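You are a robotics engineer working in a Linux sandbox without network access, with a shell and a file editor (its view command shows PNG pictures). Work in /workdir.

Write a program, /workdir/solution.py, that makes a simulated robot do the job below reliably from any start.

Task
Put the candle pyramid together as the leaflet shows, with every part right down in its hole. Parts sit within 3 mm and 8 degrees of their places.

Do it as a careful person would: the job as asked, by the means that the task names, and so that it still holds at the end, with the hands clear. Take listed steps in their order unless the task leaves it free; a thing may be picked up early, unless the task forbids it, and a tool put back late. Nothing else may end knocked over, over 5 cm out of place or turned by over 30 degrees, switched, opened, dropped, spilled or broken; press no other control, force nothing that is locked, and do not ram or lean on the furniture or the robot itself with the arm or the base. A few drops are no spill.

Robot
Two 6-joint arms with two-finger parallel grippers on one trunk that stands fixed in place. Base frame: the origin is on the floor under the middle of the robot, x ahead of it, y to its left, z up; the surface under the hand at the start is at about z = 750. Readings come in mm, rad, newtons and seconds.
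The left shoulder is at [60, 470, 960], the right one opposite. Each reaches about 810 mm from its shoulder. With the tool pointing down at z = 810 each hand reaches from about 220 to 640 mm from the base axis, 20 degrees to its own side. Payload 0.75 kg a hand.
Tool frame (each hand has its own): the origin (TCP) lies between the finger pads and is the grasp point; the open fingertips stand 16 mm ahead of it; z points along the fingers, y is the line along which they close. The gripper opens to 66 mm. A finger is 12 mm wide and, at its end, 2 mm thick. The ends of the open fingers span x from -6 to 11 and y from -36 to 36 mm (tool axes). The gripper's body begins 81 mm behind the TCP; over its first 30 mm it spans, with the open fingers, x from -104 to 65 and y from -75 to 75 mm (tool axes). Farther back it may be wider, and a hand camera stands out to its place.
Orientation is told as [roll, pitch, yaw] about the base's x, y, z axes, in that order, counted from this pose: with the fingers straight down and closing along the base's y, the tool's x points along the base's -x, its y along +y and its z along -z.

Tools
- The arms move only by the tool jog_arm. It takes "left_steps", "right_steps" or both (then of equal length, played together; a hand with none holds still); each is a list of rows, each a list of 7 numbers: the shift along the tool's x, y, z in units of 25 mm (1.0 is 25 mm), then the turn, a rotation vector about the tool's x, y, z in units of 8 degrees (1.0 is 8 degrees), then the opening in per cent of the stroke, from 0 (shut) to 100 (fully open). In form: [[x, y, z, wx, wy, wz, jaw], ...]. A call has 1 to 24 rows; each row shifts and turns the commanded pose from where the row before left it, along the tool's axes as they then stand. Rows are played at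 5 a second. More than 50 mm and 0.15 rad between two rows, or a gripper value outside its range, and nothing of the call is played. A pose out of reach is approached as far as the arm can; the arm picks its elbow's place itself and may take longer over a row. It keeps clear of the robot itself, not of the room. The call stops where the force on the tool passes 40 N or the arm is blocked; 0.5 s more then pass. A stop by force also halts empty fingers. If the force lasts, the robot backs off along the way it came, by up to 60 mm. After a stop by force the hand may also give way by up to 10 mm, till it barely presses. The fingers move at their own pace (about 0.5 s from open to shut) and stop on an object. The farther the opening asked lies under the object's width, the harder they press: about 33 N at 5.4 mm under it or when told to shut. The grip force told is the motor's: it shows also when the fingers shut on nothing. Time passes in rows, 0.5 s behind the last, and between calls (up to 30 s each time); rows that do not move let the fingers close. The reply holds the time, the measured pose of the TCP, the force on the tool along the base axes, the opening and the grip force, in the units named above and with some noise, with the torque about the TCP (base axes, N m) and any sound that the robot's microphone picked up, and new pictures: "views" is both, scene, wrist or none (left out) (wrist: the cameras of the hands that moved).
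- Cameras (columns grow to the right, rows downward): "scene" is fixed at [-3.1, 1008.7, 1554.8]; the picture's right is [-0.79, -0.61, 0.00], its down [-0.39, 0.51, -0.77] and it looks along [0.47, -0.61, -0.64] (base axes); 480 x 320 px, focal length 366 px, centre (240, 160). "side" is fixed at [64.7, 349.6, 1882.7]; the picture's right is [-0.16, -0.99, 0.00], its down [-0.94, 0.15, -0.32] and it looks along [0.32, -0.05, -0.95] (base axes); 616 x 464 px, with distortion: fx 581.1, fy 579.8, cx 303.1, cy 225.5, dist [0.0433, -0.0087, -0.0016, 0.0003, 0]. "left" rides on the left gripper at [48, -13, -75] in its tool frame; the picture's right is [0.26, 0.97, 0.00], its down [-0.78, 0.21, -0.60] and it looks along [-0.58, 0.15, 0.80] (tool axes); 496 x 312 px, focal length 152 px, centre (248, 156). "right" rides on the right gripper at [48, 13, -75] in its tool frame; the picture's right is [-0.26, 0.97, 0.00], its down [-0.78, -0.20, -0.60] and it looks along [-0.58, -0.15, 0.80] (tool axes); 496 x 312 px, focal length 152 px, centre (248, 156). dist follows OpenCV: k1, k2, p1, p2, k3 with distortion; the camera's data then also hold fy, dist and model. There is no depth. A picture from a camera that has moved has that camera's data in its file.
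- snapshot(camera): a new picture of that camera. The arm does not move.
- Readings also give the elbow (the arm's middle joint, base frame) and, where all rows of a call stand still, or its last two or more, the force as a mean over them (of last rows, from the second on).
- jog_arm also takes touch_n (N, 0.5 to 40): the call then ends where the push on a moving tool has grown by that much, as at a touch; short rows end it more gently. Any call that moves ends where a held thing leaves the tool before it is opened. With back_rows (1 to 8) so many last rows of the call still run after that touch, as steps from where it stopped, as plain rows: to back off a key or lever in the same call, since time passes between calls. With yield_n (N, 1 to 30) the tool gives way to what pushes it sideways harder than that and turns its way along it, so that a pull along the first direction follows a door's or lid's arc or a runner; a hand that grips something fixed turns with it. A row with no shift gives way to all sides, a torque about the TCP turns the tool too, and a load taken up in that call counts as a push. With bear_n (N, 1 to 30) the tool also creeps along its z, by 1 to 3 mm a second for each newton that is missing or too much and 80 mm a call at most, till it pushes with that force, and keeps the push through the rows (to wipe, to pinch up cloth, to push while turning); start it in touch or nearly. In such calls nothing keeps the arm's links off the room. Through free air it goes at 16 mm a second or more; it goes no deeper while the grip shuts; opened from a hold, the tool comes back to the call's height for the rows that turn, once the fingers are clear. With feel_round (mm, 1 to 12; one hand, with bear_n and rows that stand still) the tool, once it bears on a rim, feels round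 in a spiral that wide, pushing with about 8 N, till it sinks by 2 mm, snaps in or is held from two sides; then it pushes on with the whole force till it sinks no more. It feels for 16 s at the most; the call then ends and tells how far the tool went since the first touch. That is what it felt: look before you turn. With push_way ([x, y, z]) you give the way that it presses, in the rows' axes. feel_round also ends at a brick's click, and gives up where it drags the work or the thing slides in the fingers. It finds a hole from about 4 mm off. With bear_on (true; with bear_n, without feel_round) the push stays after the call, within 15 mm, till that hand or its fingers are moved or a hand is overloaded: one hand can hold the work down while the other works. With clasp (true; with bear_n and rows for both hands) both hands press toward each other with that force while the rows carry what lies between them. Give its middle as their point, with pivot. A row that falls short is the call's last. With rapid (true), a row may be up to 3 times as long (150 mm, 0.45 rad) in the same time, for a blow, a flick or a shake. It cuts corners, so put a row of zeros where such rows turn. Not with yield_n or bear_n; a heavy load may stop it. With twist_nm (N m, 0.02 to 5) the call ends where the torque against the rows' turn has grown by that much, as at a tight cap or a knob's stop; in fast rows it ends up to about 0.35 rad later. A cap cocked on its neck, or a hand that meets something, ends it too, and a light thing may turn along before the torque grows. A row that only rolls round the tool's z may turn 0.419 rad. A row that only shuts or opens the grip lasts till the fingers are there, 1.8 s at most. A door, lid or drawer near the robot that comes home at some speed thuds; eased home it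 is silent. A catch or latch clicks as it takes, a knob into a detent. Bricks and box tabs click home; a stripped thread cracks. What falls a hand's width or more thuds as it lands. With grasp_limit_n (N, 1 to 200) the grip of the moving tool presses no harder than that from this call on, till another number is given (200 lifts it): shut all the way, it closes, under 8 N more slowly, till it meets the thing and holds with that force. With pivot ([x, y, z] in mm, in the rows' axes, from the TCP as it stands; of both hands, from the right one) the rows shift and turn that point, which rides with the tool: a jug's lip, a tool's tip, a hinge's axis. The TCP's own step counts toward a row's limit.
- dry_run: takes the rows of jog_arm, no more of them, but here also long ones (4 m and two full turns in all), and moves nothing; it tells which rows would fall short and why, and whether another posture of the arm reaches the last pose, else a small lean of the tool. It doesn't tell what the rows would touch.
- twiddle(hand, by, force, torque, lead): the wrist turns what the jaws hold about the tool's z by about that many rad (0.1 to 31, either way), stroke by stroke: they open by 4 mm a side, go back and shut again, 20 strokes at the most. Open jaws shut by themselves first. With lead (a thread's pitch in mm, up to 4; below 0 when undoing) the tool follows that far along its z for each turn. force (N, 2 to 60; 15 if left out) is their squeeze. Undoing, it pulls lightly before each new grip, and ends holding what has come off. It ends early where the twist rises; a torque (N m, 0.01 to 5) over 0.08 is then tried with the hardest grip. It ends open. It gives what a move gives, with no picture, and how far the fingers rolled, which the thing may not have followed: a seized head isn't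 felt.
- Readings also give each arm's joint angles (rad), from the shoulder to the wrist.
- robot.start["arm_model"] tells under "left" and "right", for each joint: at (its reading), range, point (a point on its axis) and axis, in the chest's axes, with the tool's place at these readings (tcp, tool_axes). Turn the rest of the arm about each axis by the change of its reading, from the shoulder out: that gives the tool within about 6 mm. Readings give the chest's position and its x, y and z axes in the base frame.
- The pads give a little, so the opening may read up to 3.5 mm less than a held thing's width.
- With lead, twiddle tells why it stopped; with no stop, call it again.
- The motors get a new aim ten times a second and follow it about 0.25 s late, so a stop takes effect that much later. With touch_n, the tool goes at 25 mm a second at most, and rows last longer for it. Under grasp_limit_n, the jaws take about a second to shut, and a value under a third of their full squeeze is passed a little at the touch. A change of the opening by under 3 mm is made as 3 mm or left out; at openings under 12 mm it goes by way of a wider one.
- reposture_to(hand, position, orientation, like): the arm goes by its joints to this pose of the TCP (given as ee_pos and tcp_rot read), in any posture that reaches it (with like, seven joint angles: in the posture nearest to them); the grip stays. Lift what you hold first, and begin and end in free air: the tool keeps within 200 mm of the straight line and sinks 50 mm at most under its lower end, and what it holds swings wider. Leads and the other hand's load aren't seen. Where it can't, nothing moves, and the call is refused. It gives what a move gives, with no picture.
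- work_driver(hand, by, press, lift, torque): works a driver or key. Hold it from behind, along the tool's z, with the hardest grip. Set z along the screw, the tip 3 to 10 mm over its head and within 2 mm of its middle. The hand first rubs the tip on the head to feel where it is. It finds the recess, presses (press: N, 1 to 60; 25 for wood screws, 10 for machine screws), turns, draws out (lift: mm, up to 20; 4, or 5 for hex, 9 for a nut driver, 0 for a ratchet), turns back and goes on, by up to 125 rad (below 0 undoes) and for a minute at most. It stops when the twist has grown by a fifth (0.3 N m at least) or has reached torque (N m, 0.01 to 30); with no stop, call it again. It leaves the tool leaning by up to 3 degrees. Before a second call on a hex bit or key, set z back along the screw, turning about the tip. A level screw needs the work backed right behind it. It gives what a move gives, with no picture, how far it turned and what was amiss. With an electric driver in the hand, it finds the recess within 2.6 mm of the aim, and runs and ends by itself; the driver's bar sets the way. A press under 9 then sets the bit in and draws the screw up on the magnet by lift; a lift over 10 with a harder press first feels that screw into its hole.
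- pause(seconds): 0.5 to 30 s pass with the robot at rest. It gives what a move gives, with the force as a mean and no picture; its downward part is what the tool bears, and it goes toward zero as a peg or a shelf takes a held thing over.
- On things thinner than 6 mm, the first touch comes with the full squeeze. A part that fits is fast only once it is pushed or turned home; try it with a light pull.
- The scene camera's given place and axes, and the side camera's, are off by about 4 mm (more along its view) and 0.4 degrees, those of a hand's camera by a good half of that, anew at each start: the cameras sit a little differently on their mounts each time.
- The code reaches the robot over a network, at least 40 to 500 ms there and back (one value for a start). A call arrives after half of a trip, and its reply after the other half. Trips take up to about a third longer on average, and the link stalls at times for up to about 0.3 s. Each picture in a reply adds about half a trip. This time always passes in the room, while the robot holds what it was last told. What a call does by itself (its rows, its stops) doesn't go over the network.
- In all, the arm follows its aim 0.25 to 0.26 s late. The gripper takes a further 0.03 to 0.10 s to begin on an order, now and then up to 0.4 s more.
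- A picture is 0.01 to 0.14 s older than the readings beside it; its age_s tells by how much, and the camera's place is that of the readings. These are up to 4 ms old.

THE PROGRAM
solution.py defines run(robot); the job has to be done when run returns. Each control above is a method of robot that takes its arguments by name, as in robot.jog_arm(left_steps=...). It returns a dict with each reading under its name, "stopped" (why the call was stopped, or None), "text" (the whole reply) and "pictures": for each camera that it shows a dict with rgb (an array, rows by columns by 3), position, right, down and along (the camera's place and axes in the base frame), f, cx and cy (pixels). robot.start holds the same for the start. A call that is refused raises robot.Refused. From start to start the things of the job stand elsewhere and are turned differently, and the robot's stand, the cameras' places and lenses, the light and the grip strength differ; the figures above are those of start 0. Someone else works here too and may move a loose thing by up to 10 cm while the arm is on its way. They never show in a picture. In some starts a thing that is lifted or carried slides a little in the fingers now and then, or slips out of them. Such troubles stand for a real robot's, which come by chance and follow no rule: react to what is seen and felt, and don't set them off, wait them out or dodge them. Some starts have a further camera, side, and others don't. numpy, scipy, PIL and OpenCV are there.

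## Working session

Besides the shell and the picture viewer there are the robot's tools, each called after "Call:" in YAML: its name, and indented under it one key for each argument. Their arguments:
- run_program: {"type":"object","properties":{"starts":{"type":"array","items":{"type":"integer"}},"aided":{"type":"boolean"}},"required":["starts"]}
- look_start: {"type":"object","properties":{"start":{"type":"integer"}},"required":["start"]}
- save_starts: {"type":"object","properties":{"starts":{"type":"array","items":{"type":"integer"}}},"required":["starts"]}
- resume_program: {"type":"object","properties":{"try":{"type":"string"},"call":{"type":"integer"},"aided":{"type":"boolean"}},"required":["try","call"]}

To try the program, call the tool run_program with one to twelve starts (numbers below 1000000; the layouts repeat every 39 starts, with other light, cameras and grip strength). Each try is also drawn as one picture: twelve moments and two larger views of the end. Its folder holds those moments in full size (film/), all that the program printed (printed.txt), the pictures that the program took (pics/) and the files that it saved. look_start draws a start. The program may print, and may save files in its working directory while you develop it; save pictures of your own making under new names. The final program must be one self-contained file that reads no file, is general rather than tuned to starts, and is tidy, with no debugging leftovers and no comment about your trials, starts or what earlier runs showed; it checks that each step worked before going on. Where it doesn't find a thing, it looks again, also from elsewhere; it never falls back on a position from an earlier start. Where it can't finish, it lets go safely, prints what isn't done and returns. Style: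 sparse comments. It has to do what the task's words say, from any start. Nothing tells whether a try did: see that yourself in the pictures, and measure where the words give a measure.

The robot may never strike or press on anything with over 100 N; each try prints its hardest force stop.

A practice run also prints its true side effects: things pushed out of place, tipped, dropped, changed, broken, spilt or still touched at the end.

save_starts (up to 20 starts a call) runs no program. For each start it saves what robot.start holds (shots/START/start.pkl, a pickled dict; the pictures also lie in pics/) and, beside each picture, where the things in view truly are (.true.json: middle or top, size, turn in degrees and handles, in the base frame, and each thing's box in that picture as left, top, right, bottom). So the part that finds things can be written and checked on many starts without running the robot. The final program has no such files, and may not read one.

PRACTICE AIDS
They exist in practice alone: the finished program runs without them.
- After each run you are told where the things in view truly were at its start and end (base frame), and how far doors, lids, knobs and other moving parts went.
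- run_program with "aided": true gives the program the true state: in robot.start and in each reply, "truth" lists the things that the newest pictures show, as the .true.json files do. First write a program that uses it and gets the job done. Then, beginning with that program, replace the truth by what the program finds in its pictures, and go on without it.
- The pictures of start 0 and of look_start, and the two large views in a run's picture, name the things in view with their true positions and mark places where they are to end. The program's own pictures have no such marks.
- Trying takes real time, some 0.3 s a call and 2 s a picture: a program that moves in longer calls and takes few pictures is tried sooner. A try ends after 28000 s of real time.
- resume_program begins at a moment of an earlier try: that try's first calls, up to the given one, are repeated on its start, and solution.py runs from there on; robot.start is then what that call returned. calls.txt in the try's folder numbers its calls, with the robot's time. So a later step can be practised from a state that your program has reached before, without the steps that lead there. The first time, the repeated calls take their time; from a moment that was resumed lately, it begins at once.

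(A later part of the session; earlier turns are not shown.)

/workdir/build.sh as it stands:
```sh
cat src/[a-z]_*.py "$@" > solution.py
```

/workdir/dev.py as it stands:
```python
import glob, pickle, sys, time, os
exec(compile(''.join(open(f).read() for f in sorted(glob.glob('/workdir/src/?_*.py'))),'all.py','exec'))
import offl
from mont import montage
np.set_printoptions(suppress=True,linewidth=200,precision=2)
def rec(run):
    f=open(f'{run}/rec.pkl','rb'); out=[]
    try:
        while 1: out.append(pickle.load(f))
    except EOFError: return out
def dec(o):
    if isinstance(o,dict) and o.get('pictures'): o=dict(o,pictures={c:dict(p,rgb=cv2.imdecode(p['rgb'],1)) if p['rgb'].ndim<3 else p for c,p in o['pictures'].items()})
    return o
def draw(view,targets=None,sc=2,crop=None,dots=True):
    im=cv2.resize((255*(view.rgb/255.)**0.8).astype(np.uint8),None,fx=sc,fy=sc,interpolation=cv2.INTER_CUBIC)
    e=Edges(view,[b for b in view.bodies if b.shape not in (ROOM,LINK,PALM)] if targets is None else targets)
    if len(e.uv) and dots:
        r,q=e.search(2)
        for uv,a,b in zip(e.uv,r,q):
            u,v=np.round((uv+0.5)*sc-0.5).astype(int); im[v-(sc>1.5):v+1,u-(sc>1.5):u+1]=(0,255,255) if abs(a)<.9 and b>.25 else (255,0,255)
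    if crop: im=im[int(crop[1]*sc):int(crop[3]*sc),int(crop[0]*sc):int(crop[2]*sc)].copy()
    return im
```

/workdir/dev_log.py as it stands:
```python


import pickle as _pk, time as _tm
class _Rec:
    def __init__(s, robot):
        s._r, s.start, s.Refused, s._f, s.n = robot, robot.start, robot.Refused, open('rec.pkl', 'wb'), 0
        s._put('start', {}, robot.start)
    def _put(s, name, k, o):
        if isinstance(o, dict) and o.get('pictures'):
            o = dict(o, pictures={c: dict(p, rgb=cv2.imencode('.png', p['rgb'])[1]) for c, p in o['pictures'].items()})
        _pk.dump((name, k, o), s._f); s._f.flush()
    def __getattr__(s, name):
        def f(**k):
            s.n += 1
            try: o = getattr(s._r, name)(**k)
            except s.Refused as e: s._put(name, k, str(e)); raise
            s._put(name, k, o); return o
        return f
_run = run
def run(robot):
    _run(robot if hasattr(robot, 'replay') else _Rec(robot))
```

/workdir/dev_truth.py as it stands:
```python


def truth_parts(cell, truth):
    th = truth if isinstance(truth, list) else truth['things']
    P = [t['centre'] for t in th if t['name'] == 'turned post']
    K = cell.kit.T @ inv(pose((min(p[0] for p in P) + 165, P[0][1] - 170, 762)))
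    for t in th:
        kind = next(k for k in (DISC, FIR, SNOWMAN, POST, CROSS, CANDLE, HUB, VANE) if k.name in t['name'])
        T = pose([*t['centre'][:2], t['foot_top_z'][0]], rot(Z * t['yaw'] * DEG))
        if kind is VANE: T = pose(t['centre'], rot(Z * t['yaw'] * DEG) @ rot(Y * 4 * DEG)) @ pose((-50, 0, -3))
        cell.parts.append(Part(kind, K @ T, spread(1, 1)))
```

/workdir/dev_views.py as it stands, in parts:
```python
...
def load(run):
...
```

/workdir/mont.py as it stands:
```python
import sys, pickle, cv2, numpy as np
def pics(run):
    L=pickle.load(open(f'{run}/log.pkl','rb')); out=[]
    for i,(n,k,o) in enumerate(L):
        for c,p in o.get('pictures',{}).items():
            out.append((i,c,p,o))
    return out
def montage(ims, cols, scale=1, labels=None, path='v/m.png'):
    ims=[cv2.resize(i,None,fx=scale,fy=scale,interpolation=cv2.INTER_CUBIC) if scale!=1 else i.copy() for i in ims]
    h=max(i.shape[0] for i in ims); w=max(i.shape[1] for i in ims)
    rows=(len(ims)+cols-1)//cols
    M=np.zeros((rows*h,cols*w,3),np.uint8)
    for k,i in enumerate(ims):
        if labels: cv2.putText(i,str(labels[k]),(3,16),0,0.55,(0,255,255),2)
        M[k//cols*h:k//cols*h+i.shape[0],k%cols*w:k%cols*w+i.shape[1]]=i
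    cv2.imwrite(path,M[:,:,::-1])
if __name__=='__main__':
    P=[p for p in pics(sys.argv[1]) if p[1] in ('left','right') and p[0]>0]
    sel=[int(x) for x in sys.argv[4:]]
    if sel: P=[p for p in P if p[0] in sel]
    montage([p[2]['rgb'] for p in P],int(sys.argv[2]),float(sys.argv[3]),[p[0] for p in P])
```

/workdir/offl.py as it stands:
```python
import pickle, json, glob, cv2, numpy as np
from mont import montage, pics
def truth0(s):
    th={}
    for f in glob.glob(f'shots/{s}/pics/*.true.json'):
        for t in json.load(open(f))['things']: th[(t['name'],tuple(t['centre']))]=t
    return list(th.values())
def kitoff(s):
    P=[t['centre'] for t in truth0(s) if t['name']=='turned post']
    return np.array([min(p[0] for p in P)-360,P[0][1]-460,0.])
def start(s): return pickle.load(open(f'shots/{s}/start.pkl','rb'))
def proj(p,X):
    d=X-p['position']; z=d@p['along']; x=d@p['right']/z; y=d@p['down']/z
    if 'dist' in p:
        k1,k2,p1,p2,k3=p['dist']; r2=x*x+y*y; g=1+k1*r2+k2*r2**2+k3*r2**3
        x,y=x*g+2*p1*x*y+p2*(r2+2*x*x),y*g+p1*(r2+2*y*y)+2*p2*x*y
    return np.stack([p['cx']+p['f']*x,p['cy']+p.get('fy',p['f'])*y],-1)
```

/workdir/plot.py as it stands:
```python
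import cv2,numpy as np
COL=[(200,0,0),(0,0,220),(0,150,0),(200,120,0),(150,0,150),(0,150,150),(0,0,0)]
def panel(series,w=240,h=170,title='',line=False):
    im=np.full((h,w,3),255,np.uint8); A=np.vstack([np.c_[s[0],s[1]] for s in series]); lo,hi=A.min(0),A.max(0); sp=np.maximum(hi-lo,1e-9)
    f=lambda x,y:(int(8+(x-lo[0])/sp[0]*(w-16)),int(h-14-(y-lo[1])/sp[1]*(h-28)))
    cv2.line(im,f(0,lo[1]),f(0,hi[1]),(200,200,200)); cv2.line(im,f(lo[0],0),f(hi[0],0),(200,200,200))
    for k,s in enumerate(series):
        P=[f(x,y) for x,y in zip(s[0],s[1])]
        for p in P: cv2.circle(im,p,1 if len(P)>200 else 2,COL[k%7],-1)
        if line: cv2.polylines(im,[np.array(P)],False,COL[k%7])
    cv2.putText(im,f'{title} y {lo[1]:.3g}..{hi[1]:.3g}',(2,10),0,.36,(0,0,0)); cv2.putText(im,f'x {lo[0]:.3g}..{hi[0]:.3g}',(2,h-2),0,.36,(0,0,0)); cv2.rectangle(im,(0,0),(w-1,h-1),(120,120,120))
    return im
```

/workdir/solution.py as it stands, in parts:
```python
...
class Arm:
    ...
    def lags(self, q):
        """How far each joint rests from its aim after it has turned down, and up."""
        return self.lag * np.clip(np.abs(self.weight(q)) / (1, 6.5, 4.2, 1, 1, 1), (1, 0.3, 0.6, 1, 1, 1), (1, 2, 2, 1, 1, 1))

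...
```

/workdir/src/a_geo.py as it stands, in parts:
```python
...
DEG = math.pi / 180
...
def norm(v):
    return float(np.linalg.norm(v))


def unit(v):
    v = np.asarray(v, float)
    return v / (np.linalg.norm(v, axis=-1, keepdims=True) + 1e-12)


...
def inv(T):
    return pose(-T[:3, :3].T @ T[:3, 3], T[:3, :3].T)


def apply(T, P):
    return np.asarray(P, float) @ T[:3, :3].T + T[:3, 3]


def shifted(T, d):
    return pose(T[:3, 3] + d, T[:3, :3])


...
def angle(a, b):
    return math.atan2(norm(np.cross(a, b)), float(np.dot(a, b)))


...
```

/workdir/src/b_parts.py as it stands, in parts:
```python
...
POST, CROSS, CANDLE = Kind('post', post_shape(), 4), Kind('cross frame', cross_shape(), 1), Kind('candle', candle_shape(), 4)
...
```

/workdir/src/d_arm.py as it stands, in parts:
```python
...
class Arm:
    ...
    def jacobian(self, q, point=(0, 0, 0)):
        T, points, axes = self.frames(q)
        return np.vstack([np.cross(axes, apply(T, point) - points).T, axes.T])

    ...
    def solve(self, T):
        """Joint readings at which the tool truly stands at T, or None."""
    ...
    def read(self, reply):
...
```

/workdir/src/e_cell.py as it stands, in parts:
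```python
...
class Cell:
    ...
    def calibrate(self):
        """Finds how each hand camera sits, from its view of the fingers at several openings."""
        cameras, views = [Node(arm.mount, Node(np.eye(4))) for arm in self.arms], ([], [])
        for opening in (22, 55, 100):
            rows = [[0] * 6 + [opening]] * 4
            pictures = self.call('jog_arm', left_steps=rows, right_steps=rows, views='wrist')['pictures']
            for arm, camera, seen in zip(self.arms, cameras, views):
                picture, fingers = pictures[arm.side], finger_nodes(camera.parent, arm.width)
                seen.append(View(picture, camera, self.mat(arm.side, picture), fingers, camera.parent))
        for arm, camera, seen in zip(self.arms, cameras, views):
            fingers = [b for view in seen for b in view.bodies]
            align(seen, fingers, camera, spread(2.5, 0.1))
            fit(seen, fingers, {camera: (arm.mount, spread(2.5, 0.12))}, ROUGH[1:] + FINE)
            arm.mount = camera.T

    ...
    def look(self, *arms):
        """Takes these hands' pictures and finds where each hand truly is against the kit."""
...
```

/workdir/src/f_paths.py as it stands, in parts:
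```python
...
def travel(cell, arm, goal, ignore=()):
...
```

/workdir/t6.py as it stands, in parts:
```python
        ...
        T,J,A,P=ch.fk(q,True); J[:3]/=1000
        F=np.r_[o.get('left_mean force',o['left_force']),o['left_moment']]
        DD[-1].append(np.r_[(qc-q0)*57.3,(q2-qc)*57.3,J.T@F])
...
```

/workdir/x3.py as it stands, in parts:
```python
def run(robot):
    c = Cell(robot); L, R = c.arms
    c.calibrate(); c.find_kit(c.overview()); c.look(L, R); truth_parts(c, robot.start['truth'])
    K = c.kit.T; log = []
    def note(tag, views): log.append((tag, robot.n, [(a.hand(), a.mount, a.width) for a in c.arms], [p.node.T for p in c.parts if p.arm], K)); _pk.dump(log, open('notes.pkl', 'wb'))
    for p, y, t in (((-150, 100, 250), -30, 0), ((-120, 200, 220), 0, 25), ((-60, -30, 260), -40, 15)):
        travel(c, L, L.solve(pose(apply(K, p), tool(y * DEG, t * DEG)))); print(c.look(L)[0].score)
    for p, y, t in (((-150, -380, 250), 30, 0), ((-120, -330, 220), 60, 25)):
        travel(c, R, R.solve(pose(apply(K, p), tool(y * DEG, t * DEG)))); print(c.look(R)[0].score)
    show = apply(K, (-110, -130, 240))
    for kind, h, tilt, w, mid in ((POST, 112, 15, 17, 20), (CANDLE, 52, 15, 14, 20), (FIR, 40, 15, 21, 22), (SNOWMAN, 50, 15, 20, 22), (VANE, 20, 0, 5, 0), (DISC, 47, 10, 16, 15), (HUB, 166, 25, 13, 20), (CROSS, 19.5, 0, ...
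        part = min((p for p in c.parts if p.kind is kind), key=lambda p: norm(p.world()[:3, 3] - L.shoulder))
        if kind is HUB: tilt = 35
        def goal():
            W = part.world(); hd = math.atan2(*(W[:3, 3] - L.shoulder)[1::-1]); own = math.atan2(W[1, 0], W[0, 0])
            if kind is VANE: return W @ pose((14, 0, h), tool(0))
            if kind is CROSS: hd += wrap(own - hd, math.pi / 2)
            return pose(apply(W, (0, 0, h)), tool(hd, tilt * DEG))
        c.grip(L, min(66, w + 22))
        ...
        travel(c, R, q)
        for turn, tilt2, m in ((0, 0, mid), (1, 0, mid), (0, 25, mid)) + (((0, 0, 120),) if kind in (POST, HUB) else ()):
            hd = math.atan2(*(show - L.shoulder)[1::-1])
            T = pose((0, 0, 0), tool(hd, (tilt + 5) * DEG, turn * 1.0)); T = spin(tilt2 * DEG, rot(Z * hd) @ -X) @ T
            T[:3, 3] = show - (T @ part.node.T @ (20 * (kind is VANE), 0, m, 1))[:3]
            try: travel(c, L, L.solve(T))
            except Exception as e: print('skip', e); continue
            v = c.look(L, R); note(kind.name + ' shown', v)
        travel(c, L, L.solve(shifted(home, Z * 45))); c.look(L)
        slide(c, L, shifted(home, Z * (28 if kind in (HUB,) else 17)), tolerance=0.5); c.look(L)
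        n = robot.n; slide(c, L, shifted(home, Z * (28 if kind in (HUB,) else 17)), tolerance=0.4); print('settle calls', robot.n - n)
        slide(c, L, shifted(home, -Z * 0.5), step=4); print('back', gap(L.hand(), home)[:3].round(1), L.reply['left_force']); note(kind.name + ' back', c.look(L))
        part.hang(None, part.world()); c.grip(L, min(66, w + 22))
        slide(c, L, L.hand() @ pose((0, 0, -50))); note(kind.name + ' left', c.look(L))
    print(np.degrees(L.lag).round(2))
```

Call:
run_program:
  starts: [22]
  aided: true

```text
start 22: the program crashed; ended at 55 s after 26 calls; force stops 0; side effects: none; picture: runs/009_start22/film.png
truly, at the start (base frame, mm): snow disc middle [355.0, 155.0, 787.0], turned -90.0 degrees; wooden fir middle [380.0, 382.0, 794.0], turned -167.0 degrees; wooden snowman middle [370.0, 302.0, 793.0], turned 32.0 degrees; turned post middle [360.0, 460.0, 838.0], turned -90.0 degrees; pyramid candle middle [360.0, 45.0, 797.0], turned -90.0 degrees; turned post middle [440.0, 460.0, 838.0], turned -90.0 degrees; pyramid candle middle [440.0, 45.0, 797.0], turned -90.0 degrees; turned post middle [520.0, 460.0, 838.0], turned -90.0 degrees; pyramid candle middle [520.0, 45.0, 797.0], turned -90.0 degrees; turned post middle [600.0, 460.0, 838.0], turned -90.0 degrees; pyramid candle middle [600.0, 45.0, 797.0], turned -90.0 degrees; cross frame middle [553.0, 608.0, 767.0], turned 81.0 degrees; hub shaft middle [589.0, 113.0, 848.0], turned -90.0 degrees; wooden vane middle [340.0, 594.0, 777.0], turned 90.0 degrees; wooden vane middle [430.0, 594.0, 777.0], turned 90.0 degrees; wooden vane middle [340.0, -75.0, 777.0], turned -90.0 degrees
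truly, at the end (base frame, mm): snow disc middle [355.0, 155.0, 787.0], turned -90.0 degrees; wooden fir middle [380.0, 382.0, 794.0], turned -167.0 degrees; wooden snowman middle [370.0, 302.0, 793.0], turned 32.0 degrees; turned post middle [360.0, 460.0, 838.0], turned -90.0 degrees; pyramid candle middle [360.0, 45.0, 797.0], turned -90.0 degrees; turned post middle [440.0, 460.0, 838.0], turned -90.0 degrees; pyramid candle middle [440.0, 45.0, 797.0], turned -90.0 degrees; turned post middle [520.0, 460.0, 838.0], turned -90.0 degrees; pyramid candle middle [520.0, 45.0, 797.0], turned -90.0 degrees; turned post middle [600.0, 460.0, 838.0], turned -90.0 degrees; pyramid candle middle [600.0, 45.0, 797.0], turned -90.0 degrees; cross frame middle [553.0, 608.0, 767.0], turned 81.0 degrees; hub shaft middle [589.0, 113.0, 848.0], turned -90.0 degrees; wooden vane middle [340.0, 594.0, 777.0], turned 90.0 degrees; wooden vane middle [430.0, 594.0, 777.0], turned 90.0 degrees; wooden vane middle [340.0, -75.0, 777.0], turned -90.0 degrees
0.9029459726882563
0.894131530891416
0.8815169260088892
0.8915676842730914
0.8765694040495113
post 0.8813941387810231 (np.float64(0.6139189957620258), 84)
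post 0.8859393756157881 (np.float64(0.68497527861019), 98)
Traceback (most recent call last):
  File "solution.py", line 1201, in run
    _run(robot if hasattr(robot, 'replay') else _Rec(robot))
    ~~~~^^^^^^^^^^^^^^^^^^^^^^^^^^^^^^^^^^^^^^^^^^^^^^^^^^^^
  File "solution.py", line 1161, in run
    n = robot.n; slide(c, L, goal(), tolerance=0.6); print('settle calls', robot.n - n, gap(L.hand(), goal())[:3].round(2))
                                                                           ~~~~~~~~^~~
TypeError: unsupported operand type(s) for -: 'function' and 'function'
```

```bash
cd /workdir; sed -i "s/hasattr(robot, 'replay')/type(robot).__name__ == 'Replay'/" dev_log.py; sh build.sh dev_truth.py x3.py dev_log.py
```

```text
(no output)
```

Call:
run_program:
  starts: [22]
  aided: true

```text
start 22: the program crashed; ended at 139 s after 64 calls; force stops 0; side effects: none; picture: runs/010_start22/film.png
truly, at the start (base frame, mm): snow disc middle [355.0, 155.0, 787.0], turned -90.0 degrees; wooden fir middle [380.0, 382.0, 794.0], turned -167.0 degrees; wooden snowman middle [370.0, 302.0, 793.0], turned 32.0 degrees; turned post middle [360.0, 460.0, 838.0], turned -90.0 degrees; pyramid candle middle [360.0, 45.0, 797.0], turned -90.0 degrees; turned post middle [440.0, 460.0, 838.0], turned -90.0 degrees; pyramid candle middle [440.0, 45.0, 797.0], turned -90.0 degrees; turned post middle [520.0, 460.0, 838.0], turned -90.0 degrees; pyramid candle middle [520.0, 45.0, 797.0], turned -90.0 degrees; turned post middle [600.0, 460.0, 838.0], turned -90.0 degrees; pyramid candle middle [600.0, 45.0, 797.0], turned -90.0 degrees; cross frame middle [553.0, 608.0, 767.0], turned 81.0 degrees; hub shaft middle [589.0, 113.0, 848.0],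 turned -90.0 degrees; wooden vane middle [340.0, 594.0, 777.0], turned 90.0 degrees; wooden vane middle [430.0, 594.0, 777.0], turned 90.0 degrees; wooden vane middle [340.0, -75.0, 777.0], turned -90.0 degrees
truly, at the end (base frame, mm): snow disc middle [355.0, 155.0, 787.0], turned -90.0 degrees; wooden fir middle [380.0, 382.0, 794.0], turned -167.0 degrees; wooden snowman middle [370.0, 302.0, 793.0], turned 32.0 degrees; turned post middle [361.0, 460.0, 839.0], turned -89.0 degrees; pyramid candle middle [360.0, 45.0, 797.0], turned -90.0 degrees; turned post middle [440.0, 460.0, 838.0], turned -90.0 degrees; pyramid candle middle [440.0, 45.0, 797.0], turned -90.0 degrees; turned post middle [520.0, 460.0, 838.0], turned -90.0 degrees; pyramid candle middle [520.0, 45.0, 797.0], turned -90.0 degrees; turned post middle [600.0, 460.0, 838.0], turned -90.0 degrees; pyramid candle middle [600.0, 45.0, 797.0], turned -90.0 degrees; cross frame middle [553.0, 608.0, 767.0], turned 81.0 degrees; hub shaft middle [589.0, 113.0, 848.0], turned -90.0 degrees; wooden vane middle [340.0, 594.0, 777.0], turned 90.0 degrees; wooden vane middle [430.0, 594.0, 777.0], turned 90.0 degrees; wooden vane middle [340.0, -75.0, 777.0], turned -90.0 degrees
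0.896535455004349
0.9060324854372805
0.8776244466155034
0.8779873153375043
0.8889805022554335
post 0.8814142433380383 (np.float64(0.6135650455352571), 84)
post 0.8978252199753852 (np.float64(0.6632633577598965), 98)
settle calls 9 [ 0.85 -0.04  1.5 ]
width 15.1 32.1
settle calls 3
back [0.2 0.5 0.3] [0.7, 0.0, 1.0]
Traceback (most recent call last):
  File "solution.py", line 1201, in run
    _run(robot if type(robot).__name__ == 'Replay' else _Rec(robot))
    ~~~~^^^^^^^^^^^^^^^^^^^^^^^^^^^^^^^^^^^^^^^^^^^^^^^^^^^^^^^^^^^^
  File "solution.py", line 1158, in run
    if d == 60: travel(c, L, L.solve(T))
                ~~~~~~^^^^^^^^^^^^^^^^^^
  File "solution.py", line 1072, in travel
    way, path = route(sweep_now(cell, arm, ignore), arm.q, goal), []
                ~~~~~^^^^^^^^^^^^^^^^^^^^^^^^^^^^^^^^^^^^^^^^^^^
  File "solution.py", line 1067, in route
    raise Trouble('no clear way for the %s arm' % arm.side)
<run_path>.Trouble: no clear way for the left arm
```

```bash
cd /workdir; python3 - <<'E'
s=open('x3.py').read()
s=s.replace("    show = apply","    park = R.q.copy()\n    show = apply")
s=s.replace("        travel(c, L, L.solve(shifted(home, Z * 45))); c.look(L)","        travel(c, R, park); travel(c, L, L.solve(shifted(home, Z * 45))); c.look(L)")
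s=s.replace("((POST, 112, 15, 17, 20), (CANDLE","((CANDLE").replace("(CANDLE, 52, 15, 14, 20), ","").replace("(CROSS, 19.5, 0, 48, 5))","(CROSS, 19.5, 0, 48, 5), (CANDLE, 52, 15, 14, 20))")
open('x3.py','w').write(s)
E
sh build.sh dev_truth.py x3.py dev_log.py
cat > t12.py <<'E'
exec(open('dev.py').read())
run=sys.argv[1]; R=rec(run); N=pickle.load(open(run+'/notes.pkl','rb')); ims=[]; lab=[]
for tag,n,arms,held,K in N:
    if any(k in tag for k in sys.argv[4:]):
        o=dec(R[n][2])
        for s,p in o['pictures'].items():
            if s in sys.argv[2]: ims.append(p['rgb'][:230,110:390]); lab.append(f'{n}{s[0]} {tag}')
montage(ims,int(sys.argv[3]),1.5,lab)
E
python3 t12.py runs/010_start22 left,right 4 shut shown
```

```text
(no output)
```

View /workdir/v/m.png

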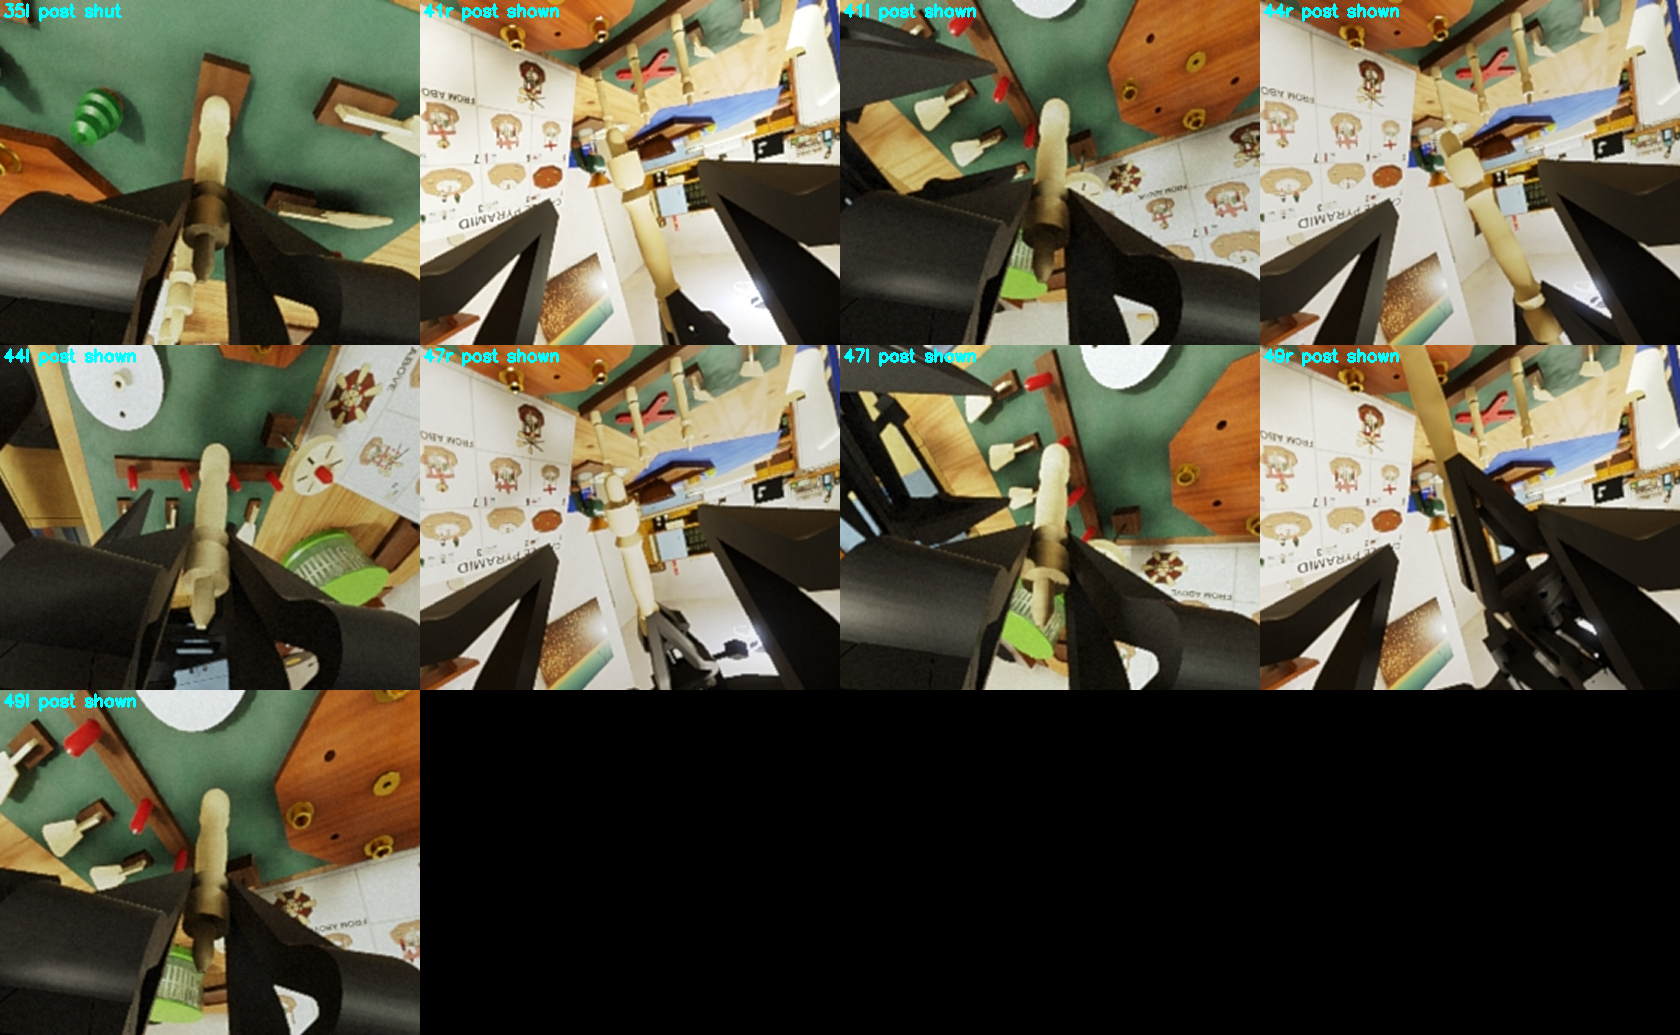

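Call:
run_program:
  starts: [22]
  aided: true

```text
start 22: the program crashed; ended at 717 s after 304 calls; force stops 1, the hardest at 45 N; side effects: none; picture: runs/011_start22/film.png
truly, at the start (base frame, mm): snow disc middle [355.0, 155.0, 787.0], turned -90.0 degrees; wooden fir middle [380.0, 382.0, 794.0], turned -167.0 degrees; wooden snowman middle [370.0, 302.0, 793.0], turned 32.0 degrees; turned post middle [360.0, 460.0, 838.0], turned -90.0 degrees; pyramid candle middle [360.0, 45.0, 797.0], turned -90.0 degrees; turned post middle [440.0, 460.0, 838.0], turned -90.0 degrees; pyramid candle middle [440.0, 45.0, 797.0], turned -90.0 degrees; turned post middle [520.0, 460.0, 838.0], turned -90.0 degrees; pyramid candle middle [520.0, 45.0, 797.0], turned -90.0 degrees; turned post middle [600.0, 460.0, 838.0], turned -90.0 degrees; pyramid candle middle [600.0, 45.0, 797.0], turned -90.0 degrees; cross frame middle [553.0, 608.0, 767.0], turned 81.0 degrees; hub shaft middle [589.0, 113.0, 848.0], turned -90.0 degrees; wooden vane middle [340.0, 594.0, 777.0], turned 90.0 degrees; wooden vane middle [430.0, 594.0, 777.0], turned 90.0 degrees; wooden vane middle [340.0, -75.0, 777.0], turned -90.0 degrees
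truly, at the end (base frame, mm): snow disc middle [354.0, 155.0, 787.0], turned -90.0 degrees; wooden fir middle [380.0, 382.0, 794.0], turned -167.0 degrees; wooden snowman middle [368.0, 301.0, 793.0], turned 32.0 degrees; turned post middle [360.0, 460.0, 838.0], turned -105.0 degrees; pyramid candle middle [360.0, 45.0, 797.0], turned -90.0 degrees; turned post middle [440.0, 460.0, 838.0], turned -90.0 degrees; pyramid candle middle [440.0, 45.0, 797.0], turned -90.0 degrees; turned post middle [520.0, 460.0, 838.0], turned -90.0 degrees; pyramid candle middle [520.0, 45.0, 797.0], turned -90.0 degrees; turned post middle [600.0, 460.0, 838.0], turned -90.0 degrees; pyramid candle middle [600.0, 45.0, 797.0], turned -90.0 degrees; cross frame middle [586.0, 610.0, 767.0], turned 81.0 degrees; hub shaft middle [759.0, -63.0, 817.0], turned -179.0 degrees; wooden vane middle [340.0, 594.0, 777.0], turned 90.0 degrees; wooden vane middle [430.0, 594.0, 777.0], turned 90.0 degrees; wooden vane middle [340.0, -74.0, 777.0], turned -90.0 degrees
918 (np.float64(0.751363004861271), 83)
snowman 0.778584631277184 (np.float64(0.7579598074199639), 90)
settle calls 2 [-0.24 -0.26  0.25]
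width 19.1 31.7
skip no clear way for the left arm
skip no clear way for the left arm
settle calls 9
back [-1.4  0.3  0.1] [-0.7, 1.3, 0.7]
vane 0.9263631319611784 (np.float64(0.5969901448810564), 109)
vane 0.9027012309790283 (np.float64(0.5153919467736116), 121)
settle calls 3 [-0.25  0.22 -0.3 ]
width 2.7 31.5
skip no clear way for the left arm
skip no clear way for the left arm
skip no clear way for the left arm
settle calls 9
back [-0.   0.1  0.5] [-1.0, -1.2, 0.1]
snow disc 0.7582268464292607 (np.float64(0.9091709109656757), 158)
snow disc 0.7302383562576953 (np.float64(0.8471533885669548), 147)
settle calls 7 [-0.4   0.08  0.11]
width 14.9 32.6
skip no clear way for the left arm
skip no clear way for the left arm
skip no clear way for the left arm
settle calls 9
back [-0.8 -0.   0.1] [0.6, 0.5, -0.1]
hub shaft 0.8773197814340492 (np.float64(0.7693755310789249), 239)
hub shaft 0.8922602649286777 (np.float64(0.7122379893295367), 261)
settle calls 4 [-0.12  0.24 -0.25]
width 13.4 32.0
skip row 5 steps farther than a row can; nothing moved
skip no clear way for the left arm
stopped: out of reach
settle calls 9
back [ 5.9 -5.1 33.3] [1.2, -0.5, 12.6]
cross frame 0.9042312835524162 (np.float64(0.7191395343898721), 272)
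cross frame 0.90108604642567 (np.float64(0.6732211453969836), 253)
settle calls 9 [24.12 -5.09  6.76]
width 0.0 22.9
skip no clear way for the left arm
skip no clear way for the left arm
settle calls 9
back [22.3 -9.4  0.3] [0.5, -2.3, 12.1]
Traceback (most recent call last):
  File "solution.py", line 1202, in run
    _run(robot if type(robot).__name__ == 'Replay' else _Rec(robot))
    ~~~~^^^^^^^^^^^^^^^^^^^^^^^^^^^^^^^^^^^^^^^^^^^^^^^^^^^^^^^^^^^^
  File "solution.py", line 1159, in run
    if d == 60: travel(c, L, L.solve(T))
                ~~~~~~^^^^^^^^^^^^^^^^^^
  File "solution.py", line 1072, in travel
    way, path = route(sweep_now(cell, arm, ignore), arm.q, goal), []
                ~~~~~^^^^^^^^^^^^^^^^^^^^^^^^^^^^^^^^^^^^^^^^^^^
  File "solution.py", line 1067, in route
    raise Trouble('no clear way for the %s arm' % arm.side)
<run_path>.Trouble: no clear way for the left arm
```

```bash
cd /workdir; head -12 runs/011_start22/printed.txt | tail -7; cat > t13.py <<'E'
exec(open('dev.py').read())
def rectify(rgb,Tc,o,a,b,ra,rb,sc,f=151.5):
    us=np.arange(ra[0],ra[1],1/sc); vs=np.arange(rb[1],rb[0],-1/sc)
    Q=apply(inv(Tc),o+us[None,:,None]*a+vs[:,None,None]*b); uv=(Q[...,:2]/Q[...,2:]*f+(247.5,155.5)).astype(np.float32)
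    im=cv2.remap(rgb,uv[...,0],uv[...,1],cv2.INTER_CUBIC); im=(255*(im/255.)**0.75).astype(np.uint8)
    for v in range(int(np.ceil(rb[0]/5))*5,int(rb[1]),5):
        r=int((rb[1]-v)*sc)
        if v%10==0: cv2.putText(im,str(v),(0,r+4),0,0.38,(0,0,255),1)
        for u in range(int(np.ceil(ra[0]/5))*5,int(ra[1]),5):
            if u%10==0 or v%10==0: cv2.circle(im,(int((u-ra[0])*sc),r),1,(0,0,255) if u%10==0 and v%10==0 else (0,200,255),-1)
    return im
def shown(run,key):
    R=rec(run)
    for tag,n,arms,held,K in pickle.load(open(run+'/notes.pkl','rb')):
        if 'shown' in tag and key in tag: yield n,dec(R[n][2])['pictures']['right']['rgb'],arms[1][0]@arms[1][1],arms[0][0]@held[0]
def row(ims):
    h=max(i.shape[0] for i in ims); return np.hstack([np.pad(i,((0,h-i.shape[0]),(0,2),(0,0))) for i in ims])
if __name__=='__main__':
  ims=[]
  for run,key,k in (('010','post',2),('011','fir',2),('011','snowman',1)):
    for n,rgb,Tc,T in list(shown(f'runs/{run}_start22',key))[:k]:
        v=Tc[:3,3]-apply(T,(0,0,15)); print(key,n,norm(v),90-angle(v,T[:3,2])/DEG)
        ims.append(rectify(rgb,Tc,T[:3,3],unit(np.cross(T[:3,2],v)),T[:3,2],(-17,17),(-8,55),9))
  cv2.imwrite('v/m.png',row(ims)[...,::-1])
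E
python3 t13.py
```

```text
fir 0.8955969448192795 (np.float64(0.7519990228551485), 71)
fir 0.8178197761048102 (np.float64(0.7582156206910036), 72)
stopped: stopped in row 6 (left hand): the force on the tool passed its limit at 45 N (the readings are from after the stop); the commanded pose is now the measured one
settle calls 1 [22.78 -4.83 40.61]
width 0.0 24.7
skip no clear way for the left arm
settle calls 4
post 41 135.68315162568413 4.358244306452093
post 44 138.22575717681465 15.707317951109076
fir 40 135.79731680278923 6.085473720773521
fir 42 137.20973249017524 18.408170224951917
snowman 74 146.5008937931721 21.215432586333023
```

View /workdir/v/m.png

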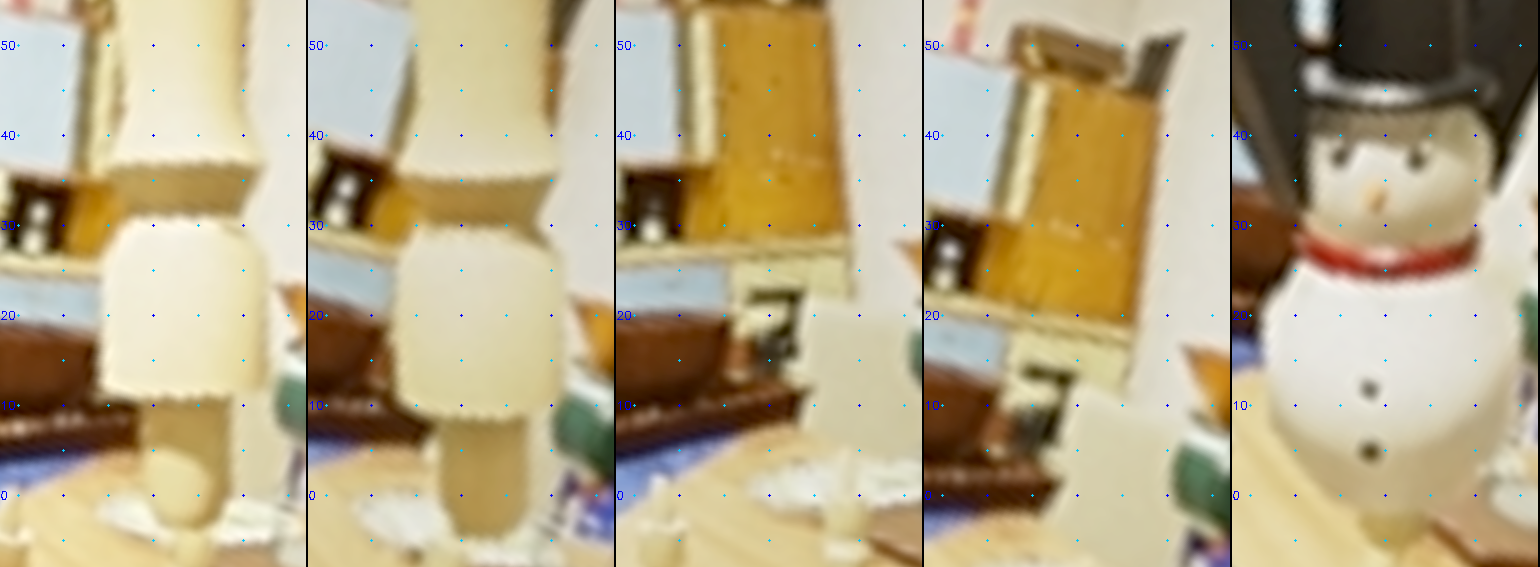

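```bash
cd /workdir; for r in 005_start35 005_start14 005_start16 005_start26 007_start22 007_start35 008_start35 011_start22; do echo $r $(stat -c %y runs/$r/solution.py runs/$r/pics/000_left.png runs/$r/log.pkl runs/$r/film.png 2>/dev/null | cut -c12-19) $(ls runs/$r/pics/*.png | wc -l) $(tail -1 runs/$r/calls.txt); done; python3 - <<'E'
import re
L=[l.split() for l in open('/workdir/runs/011_start22/calls.txt')]
t=[float(l[1]) for l in L]; import numpy as np
d=np.diff(t); print(np.sort(d)[::-1][:25].round(0), np.median(d))
E
nproc
```

```text
005_start35 05:18:02 00:00:00 05:20:22 00:00:00 54 50 155.2 s jog_arm
005_start14 05:18:04 00:00:00 05:20:29 00:00:00 54 50 164.7 s jog_arm
005_start16 05:18:04 00:00:00 05:20:00 00:00:00 54 51 126.0 s jog_arm
005_start26 05:18:06 00:00:00 05:20:30 00:00:00 54 50 164.7 s jog_arm
007_start22 05:30:40 00:00:00 05:33:29 00:00:00 4 132 234.7 s pause
007_start35 05:30:39 00:00:00 05:33:05 00:00:00 4 132 199.1 s pause
008_start35 05:37:01 00:00:00 05:38:49 00:00:00 4 101 140.2 s jog_arm
011_start22 05:52:38 00:00:00 00:00:00 79 303 716.7 s jog_arm
[33. 33. 14. 14. 13. 10.  8.  6.  6.  6.  6.  6.  6.  6.  6.  6.  6.  6.
  6.  6.  5.  5.  4.  4.  4.] 1.5999999999999979
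2
```

```bash
cd /workdir; cat >> dev.py <<'E'
class Done(BaseException): pass
class Replay:
    class Refused(Exception): pass
    def __init__(s,run,stop=None): s.R=rec(run); s.start=dec(s.R[0][2]); s.n=0; s.stop=stop or len(s.R)-1; s.bad=0
    def __getattr__(s,name):
        def f(**k):
            if s.n>=s.stop: raise Done()
            s.n+=1; n,kk,o=s.R[s.n]
            if n!=name or set(k)!=set(kk) or any(np.shape(k[a])!=np.shape(kk[a]) for a in k):
                if not s.bad: print('DIVERGED at',s.n,name,n)
                s.bad+=1
                if n!=name: raise Done()
            if isinstance(o,str): raise s.Refused(o)
            return dec(o)
        return f
def replay(run,stop=None,patch=None,quiet=True,src=None):
    import io,contextlib
    G={'__name__':'sol'}; exec(compile(open(src or run+'/solution.py').read(),'sol.py','exec'),G); r=Replay(run,stop); G['ROBOT']=r
    if patch: patch(G)
    cwd=os.getcwd(); os.chdir('/tmp')
    try:
        with contextlib.redirect_stdout(io.StringIO() if quiet else sys.stdout): G['run'](r)
    except Done as e:
        tb=e.__traceback__; G['FRAMES']=[]
        while tb: G['FRAMES'].append(tb.tb_frame); tb=tb.tb_next
    except Exception as e: print('ended by',repr(e))
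    finally: os.chdir(cwd)
    if r.bad: print('diverged',r.bad)
    return G
E
cat > t14.py <<'E'
exec(open('dev.py').read())
from plot import panel
D=[]
def patch(G):
    C=G['Cell']; old=C.play
    def play(s,arm,aims,**k):
        q0=arm.q.copy(); rest=q0-arm.lags(q0).mean(0); r=old(s,arm,aims,**k)
        if sys._getframe(1).f_code.co_name=='settle' and r: D.append((aims[2]-rest,arm.q-q0,arm.lag.copy()))
        return r
    C.play=play
t=time.time(); replay(sys.argv[1],int(sys.argv[2]),patch); print(time.time()-t,len(D))
S=np.degrees([d[0] for d in D]); M=np.degrees([d[1] for d in D]); print(np.degrees(D[-1][2]))
print('unasked',[np.std(M[np.abs(S[:,j])<1e-6,j]).round(3) for j in range(6)],[np.mean(M[np.abs(S[:,j])<1e-6,j]).round(3) for j in range(6)])
montage([panel([(S[:,j],M[:,j])],title=f'j{j}') for j in range(6)],6)
E
python3 t14.py runs/011_start22 190
```

```text
53.16552138328552 71
[[ 0.33  1.72  1.15  0.01  0.26  0.43]
 [-0.21  0.29  0.   -0.1  -0.22 -0.18]]
unasked [np.float64(0.033), np.float64(0.014), np.float64(0.026), np.float64(0.316), np.float64(0.184), np.float64(0.303)] [np.float64(-0.02), np.float64(-0.004), np.float64(0.002), np.float64(-0.062), np.float64(-0.093), np.float64(-0.035)]
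```

View /workdir/v/m.png

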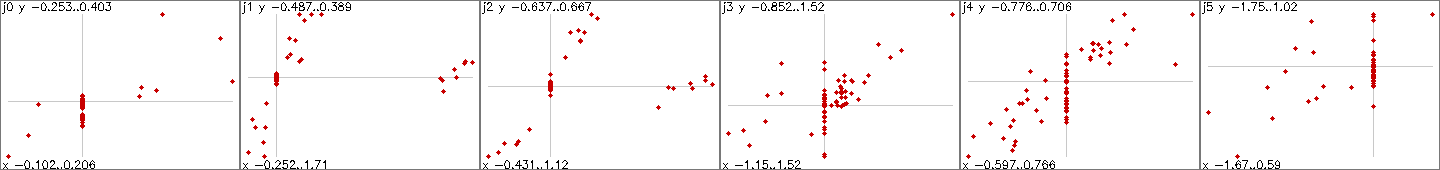

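```bash
cd /workdir; cat > t15.py <<'E'
exec(open('dev.py').read())
D=[]
def patch(G):
    C=G['Cell']; old=C.call
    def call(s,name,**k):
        a=s.left; q0=a.q.copy(); r=old(s,name,**k)
        if 'left_steps' in k: D.append((G['ROBOT'].n,sys._getframe(2).f_code.co_name,len(k['left_steps']),np.degrees(a.q-a.aim),np.degrees(a.q-q0),a.q[4],(a.jacobian(a.q)*np.array([1e-3]*3+[1]*3)[:,None]).T@np.r_[r['left_force'],r['left_moment']]))
        return r
    C.call=call
replay(sys.argv[1],int(sys.argv[2]),patch)
for d in D[-34:]: print(d[0],d[1][:6],d[2],d[3],d[4],round(d[5],2))
E
python3 t15.py runs/010_start22 63
```

```text
29 settle 3 [0.01 0.61 0.34 0.   0.31 0.03] [ 0.   -0.26 -0.02  0.    0.29 -0.  ] 0.59
30 settle 3 [ 0.02  0.63  0.39 -0.27 -0.08  0.1 ] [ 0.02  0.01  0.02 -0.27 -0.29  0.06] 0.58
31 settle 3 [-0.03  0.37  0.37  0.7   0.04 -0.34] [-0.03 -0.25  0.    0.92  0.01 -0.38] 0.58
32 settle 3 [ 0.01  0.76  0.38 -0.04  0.05 -0.14] [ 0.    0.39  0.01 -0.63  0.01 -0.18] 0.58
33 settle 3 [ 0.01  0.25  0.36 -0.01  0.05  0.29] [ 0.01 -0.52 -0.01 -0.02 -0.02  0.78] 0.58
34 run 3 [ 0.03  0.25  0.39 -0.2  -0.03  0.56] [ 0.02  0.01  0.03 -0.19 -0.09  0.27] 0.58
35 run 1 [ 0.04  0.25  0.39 -0.28 -0.03  0.58] [ 0.01  0.    0.   -0.08 -0.    0.02] 0.58
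36 follow 8 [ 0.08  0.77  0.65  0.06  0.32 -0.2 ] [ 0.06 -5.56 -4.54  0.09 10.71 -0.29] 0.77
37 run 1 [ 0.07  0.77  0.6   0.05  0.31 -0.2 ] [-0.01 -0.   -0.04 -0.   -0.01 -0.  ] 0.77
39 follow 24 [-0.12  2.32 -6.    0.18  5.2  -0.25] [-40.22  22.86 -63.38   0.42  35.32  -1.05] 1.38
40 follow 4 [-0.12  0.84  0.58  0.04  0.02 -0.2 ] [-0.   -1.48  6.58 -0.14 -5.18  0.05] 1.29
41 run 1 [-0.12  0.85  0.58  0.04  0.04 -0.2 ] [0.01 0.   0.01 0.   0.02 0.  ] 1.29
42 follow 24 [-0.04  1.74 -2.93  0.05  2.94  0.3 ] [-3.11 -0.8  -0.7   1.37  1.87 54.54] 1.32
43 follow 3 [-0.14  1.05  0.29  0.27  0.32 -0.23] [-0.1  -0.7   3.22  0.22 -2.62 -0.53] 1.28
44 run 1 [-0.13  1.02  0.36  0.28  0.22 -0.23] [ 0.01 -0.03  0.06  0.   -0.1  -0.  ] 1.28
45 follow 24 [ 0.03  1.92 -5.57  0.32  4.58 -2.19] [ 20.43   5.54  -7.69 -30.46   8.63 -41.08] 1.43
46 follow 4 [ 0.03  0.97  0.34  0.22  0.06 -0.3 ] [-0.01 -0.95  5.91 -0.1  -4.52  1.89] 1.35
47 run 1 [ 0.03  0.95  0.41  0.21  0.03 -0.29] [-0.   -0.02  0.06 -0.01 -0.03  0.01] 1.35
48 follow 10 [ 0.18  1.3   0.47 -0.17  0.42  0.27] [-17.12   0.35  14.24  29.11 -20.96 -14.62] 0.98
49 run 1 [ 0.18  1.3   0.46 -0.17  0.41  0.27] [-0.01 -0.   -0.01 -0.   -0.   -0.  ] 0.98
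50 follow 16 [-0.39  0.66  0.26  0.41  0.22 -0.64] [ 39.5  -24.8   41.17   0.37 -12.34  -0.  ] 0.77
51 run 1 [-0.39  0.66  0.26  0.41  0.22 -0.64] [0. 0. 0. 0. 0. 0.] 0.77
52 follow 6 [-0.27  0.7   0.25  0.22  0.2  -0.44] [ 0.27  3.5   3.21 -0.35 -6.56  0.32] 0.65
53 settle 3 [-0.13  0.11  0.38  0.43  0.45 -0.53] [-0.09 -0.52  0.02  0.78  0.45 -0.54] 0.66
54 settle 3 [-0.04  0.51  0.35 -0.1   0.31  0.01] [-0.    0.39 -0.02 -0.29 -0.17  0.  ] 0.66
55 run 1 [-0.04  0.51  0.35 -0.1   0.31  0.01] [0. 0. 0. 0. 0. 0.] 0.66
56 follow 3 [-0.03  0.58  0.17 -0.03  0.49 -0.09] [ 0.4  -0.11 -0.   -0.89 -0.    1.05] 0.66
57 settle 3 [-0.02  0.53  0.37  0.11  0.72 -0.11] [ 0.01  0.09  0.01  0.11  0.51 -0.12] 0.67
58 settle 3 [-0.07  0.46  0.37 -0.01  0.18  0.  ] [-0.03 -0.07  0.01 -0.01 -0.53 -0.  ] 0.66
59 follow 7 [-0.07  0.37  0.36  0.34  0.18 -0.51] [-0.04  2.29  1.9   0.28 -4.51 -0.3 ] 0.58
60 run 1 [-0.07  0.39  0.37  0.35  0.14 -0.51] [ 0.    0.01  0.02  0.01 -0.05 -0.  ] 0.58
61 run 3 [-0.09  0.39  0.39  0.11  0.2  -0.51] [-0.01  0.    0.02 -0.24  0.06  0.01] 0.58
62 follow 9 [-0.09  0.34  0.5   0.32  0.14 -0.57] [-0.1  -9.02 -2.71  0.34 11.62 -0.64] 0.78
63 run 1 [-0.09  0.34  0.49  0.32  0.14 -0.57] [ 0.   -0.   -0.01  0.   -0.    0.  ] 0.78
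```

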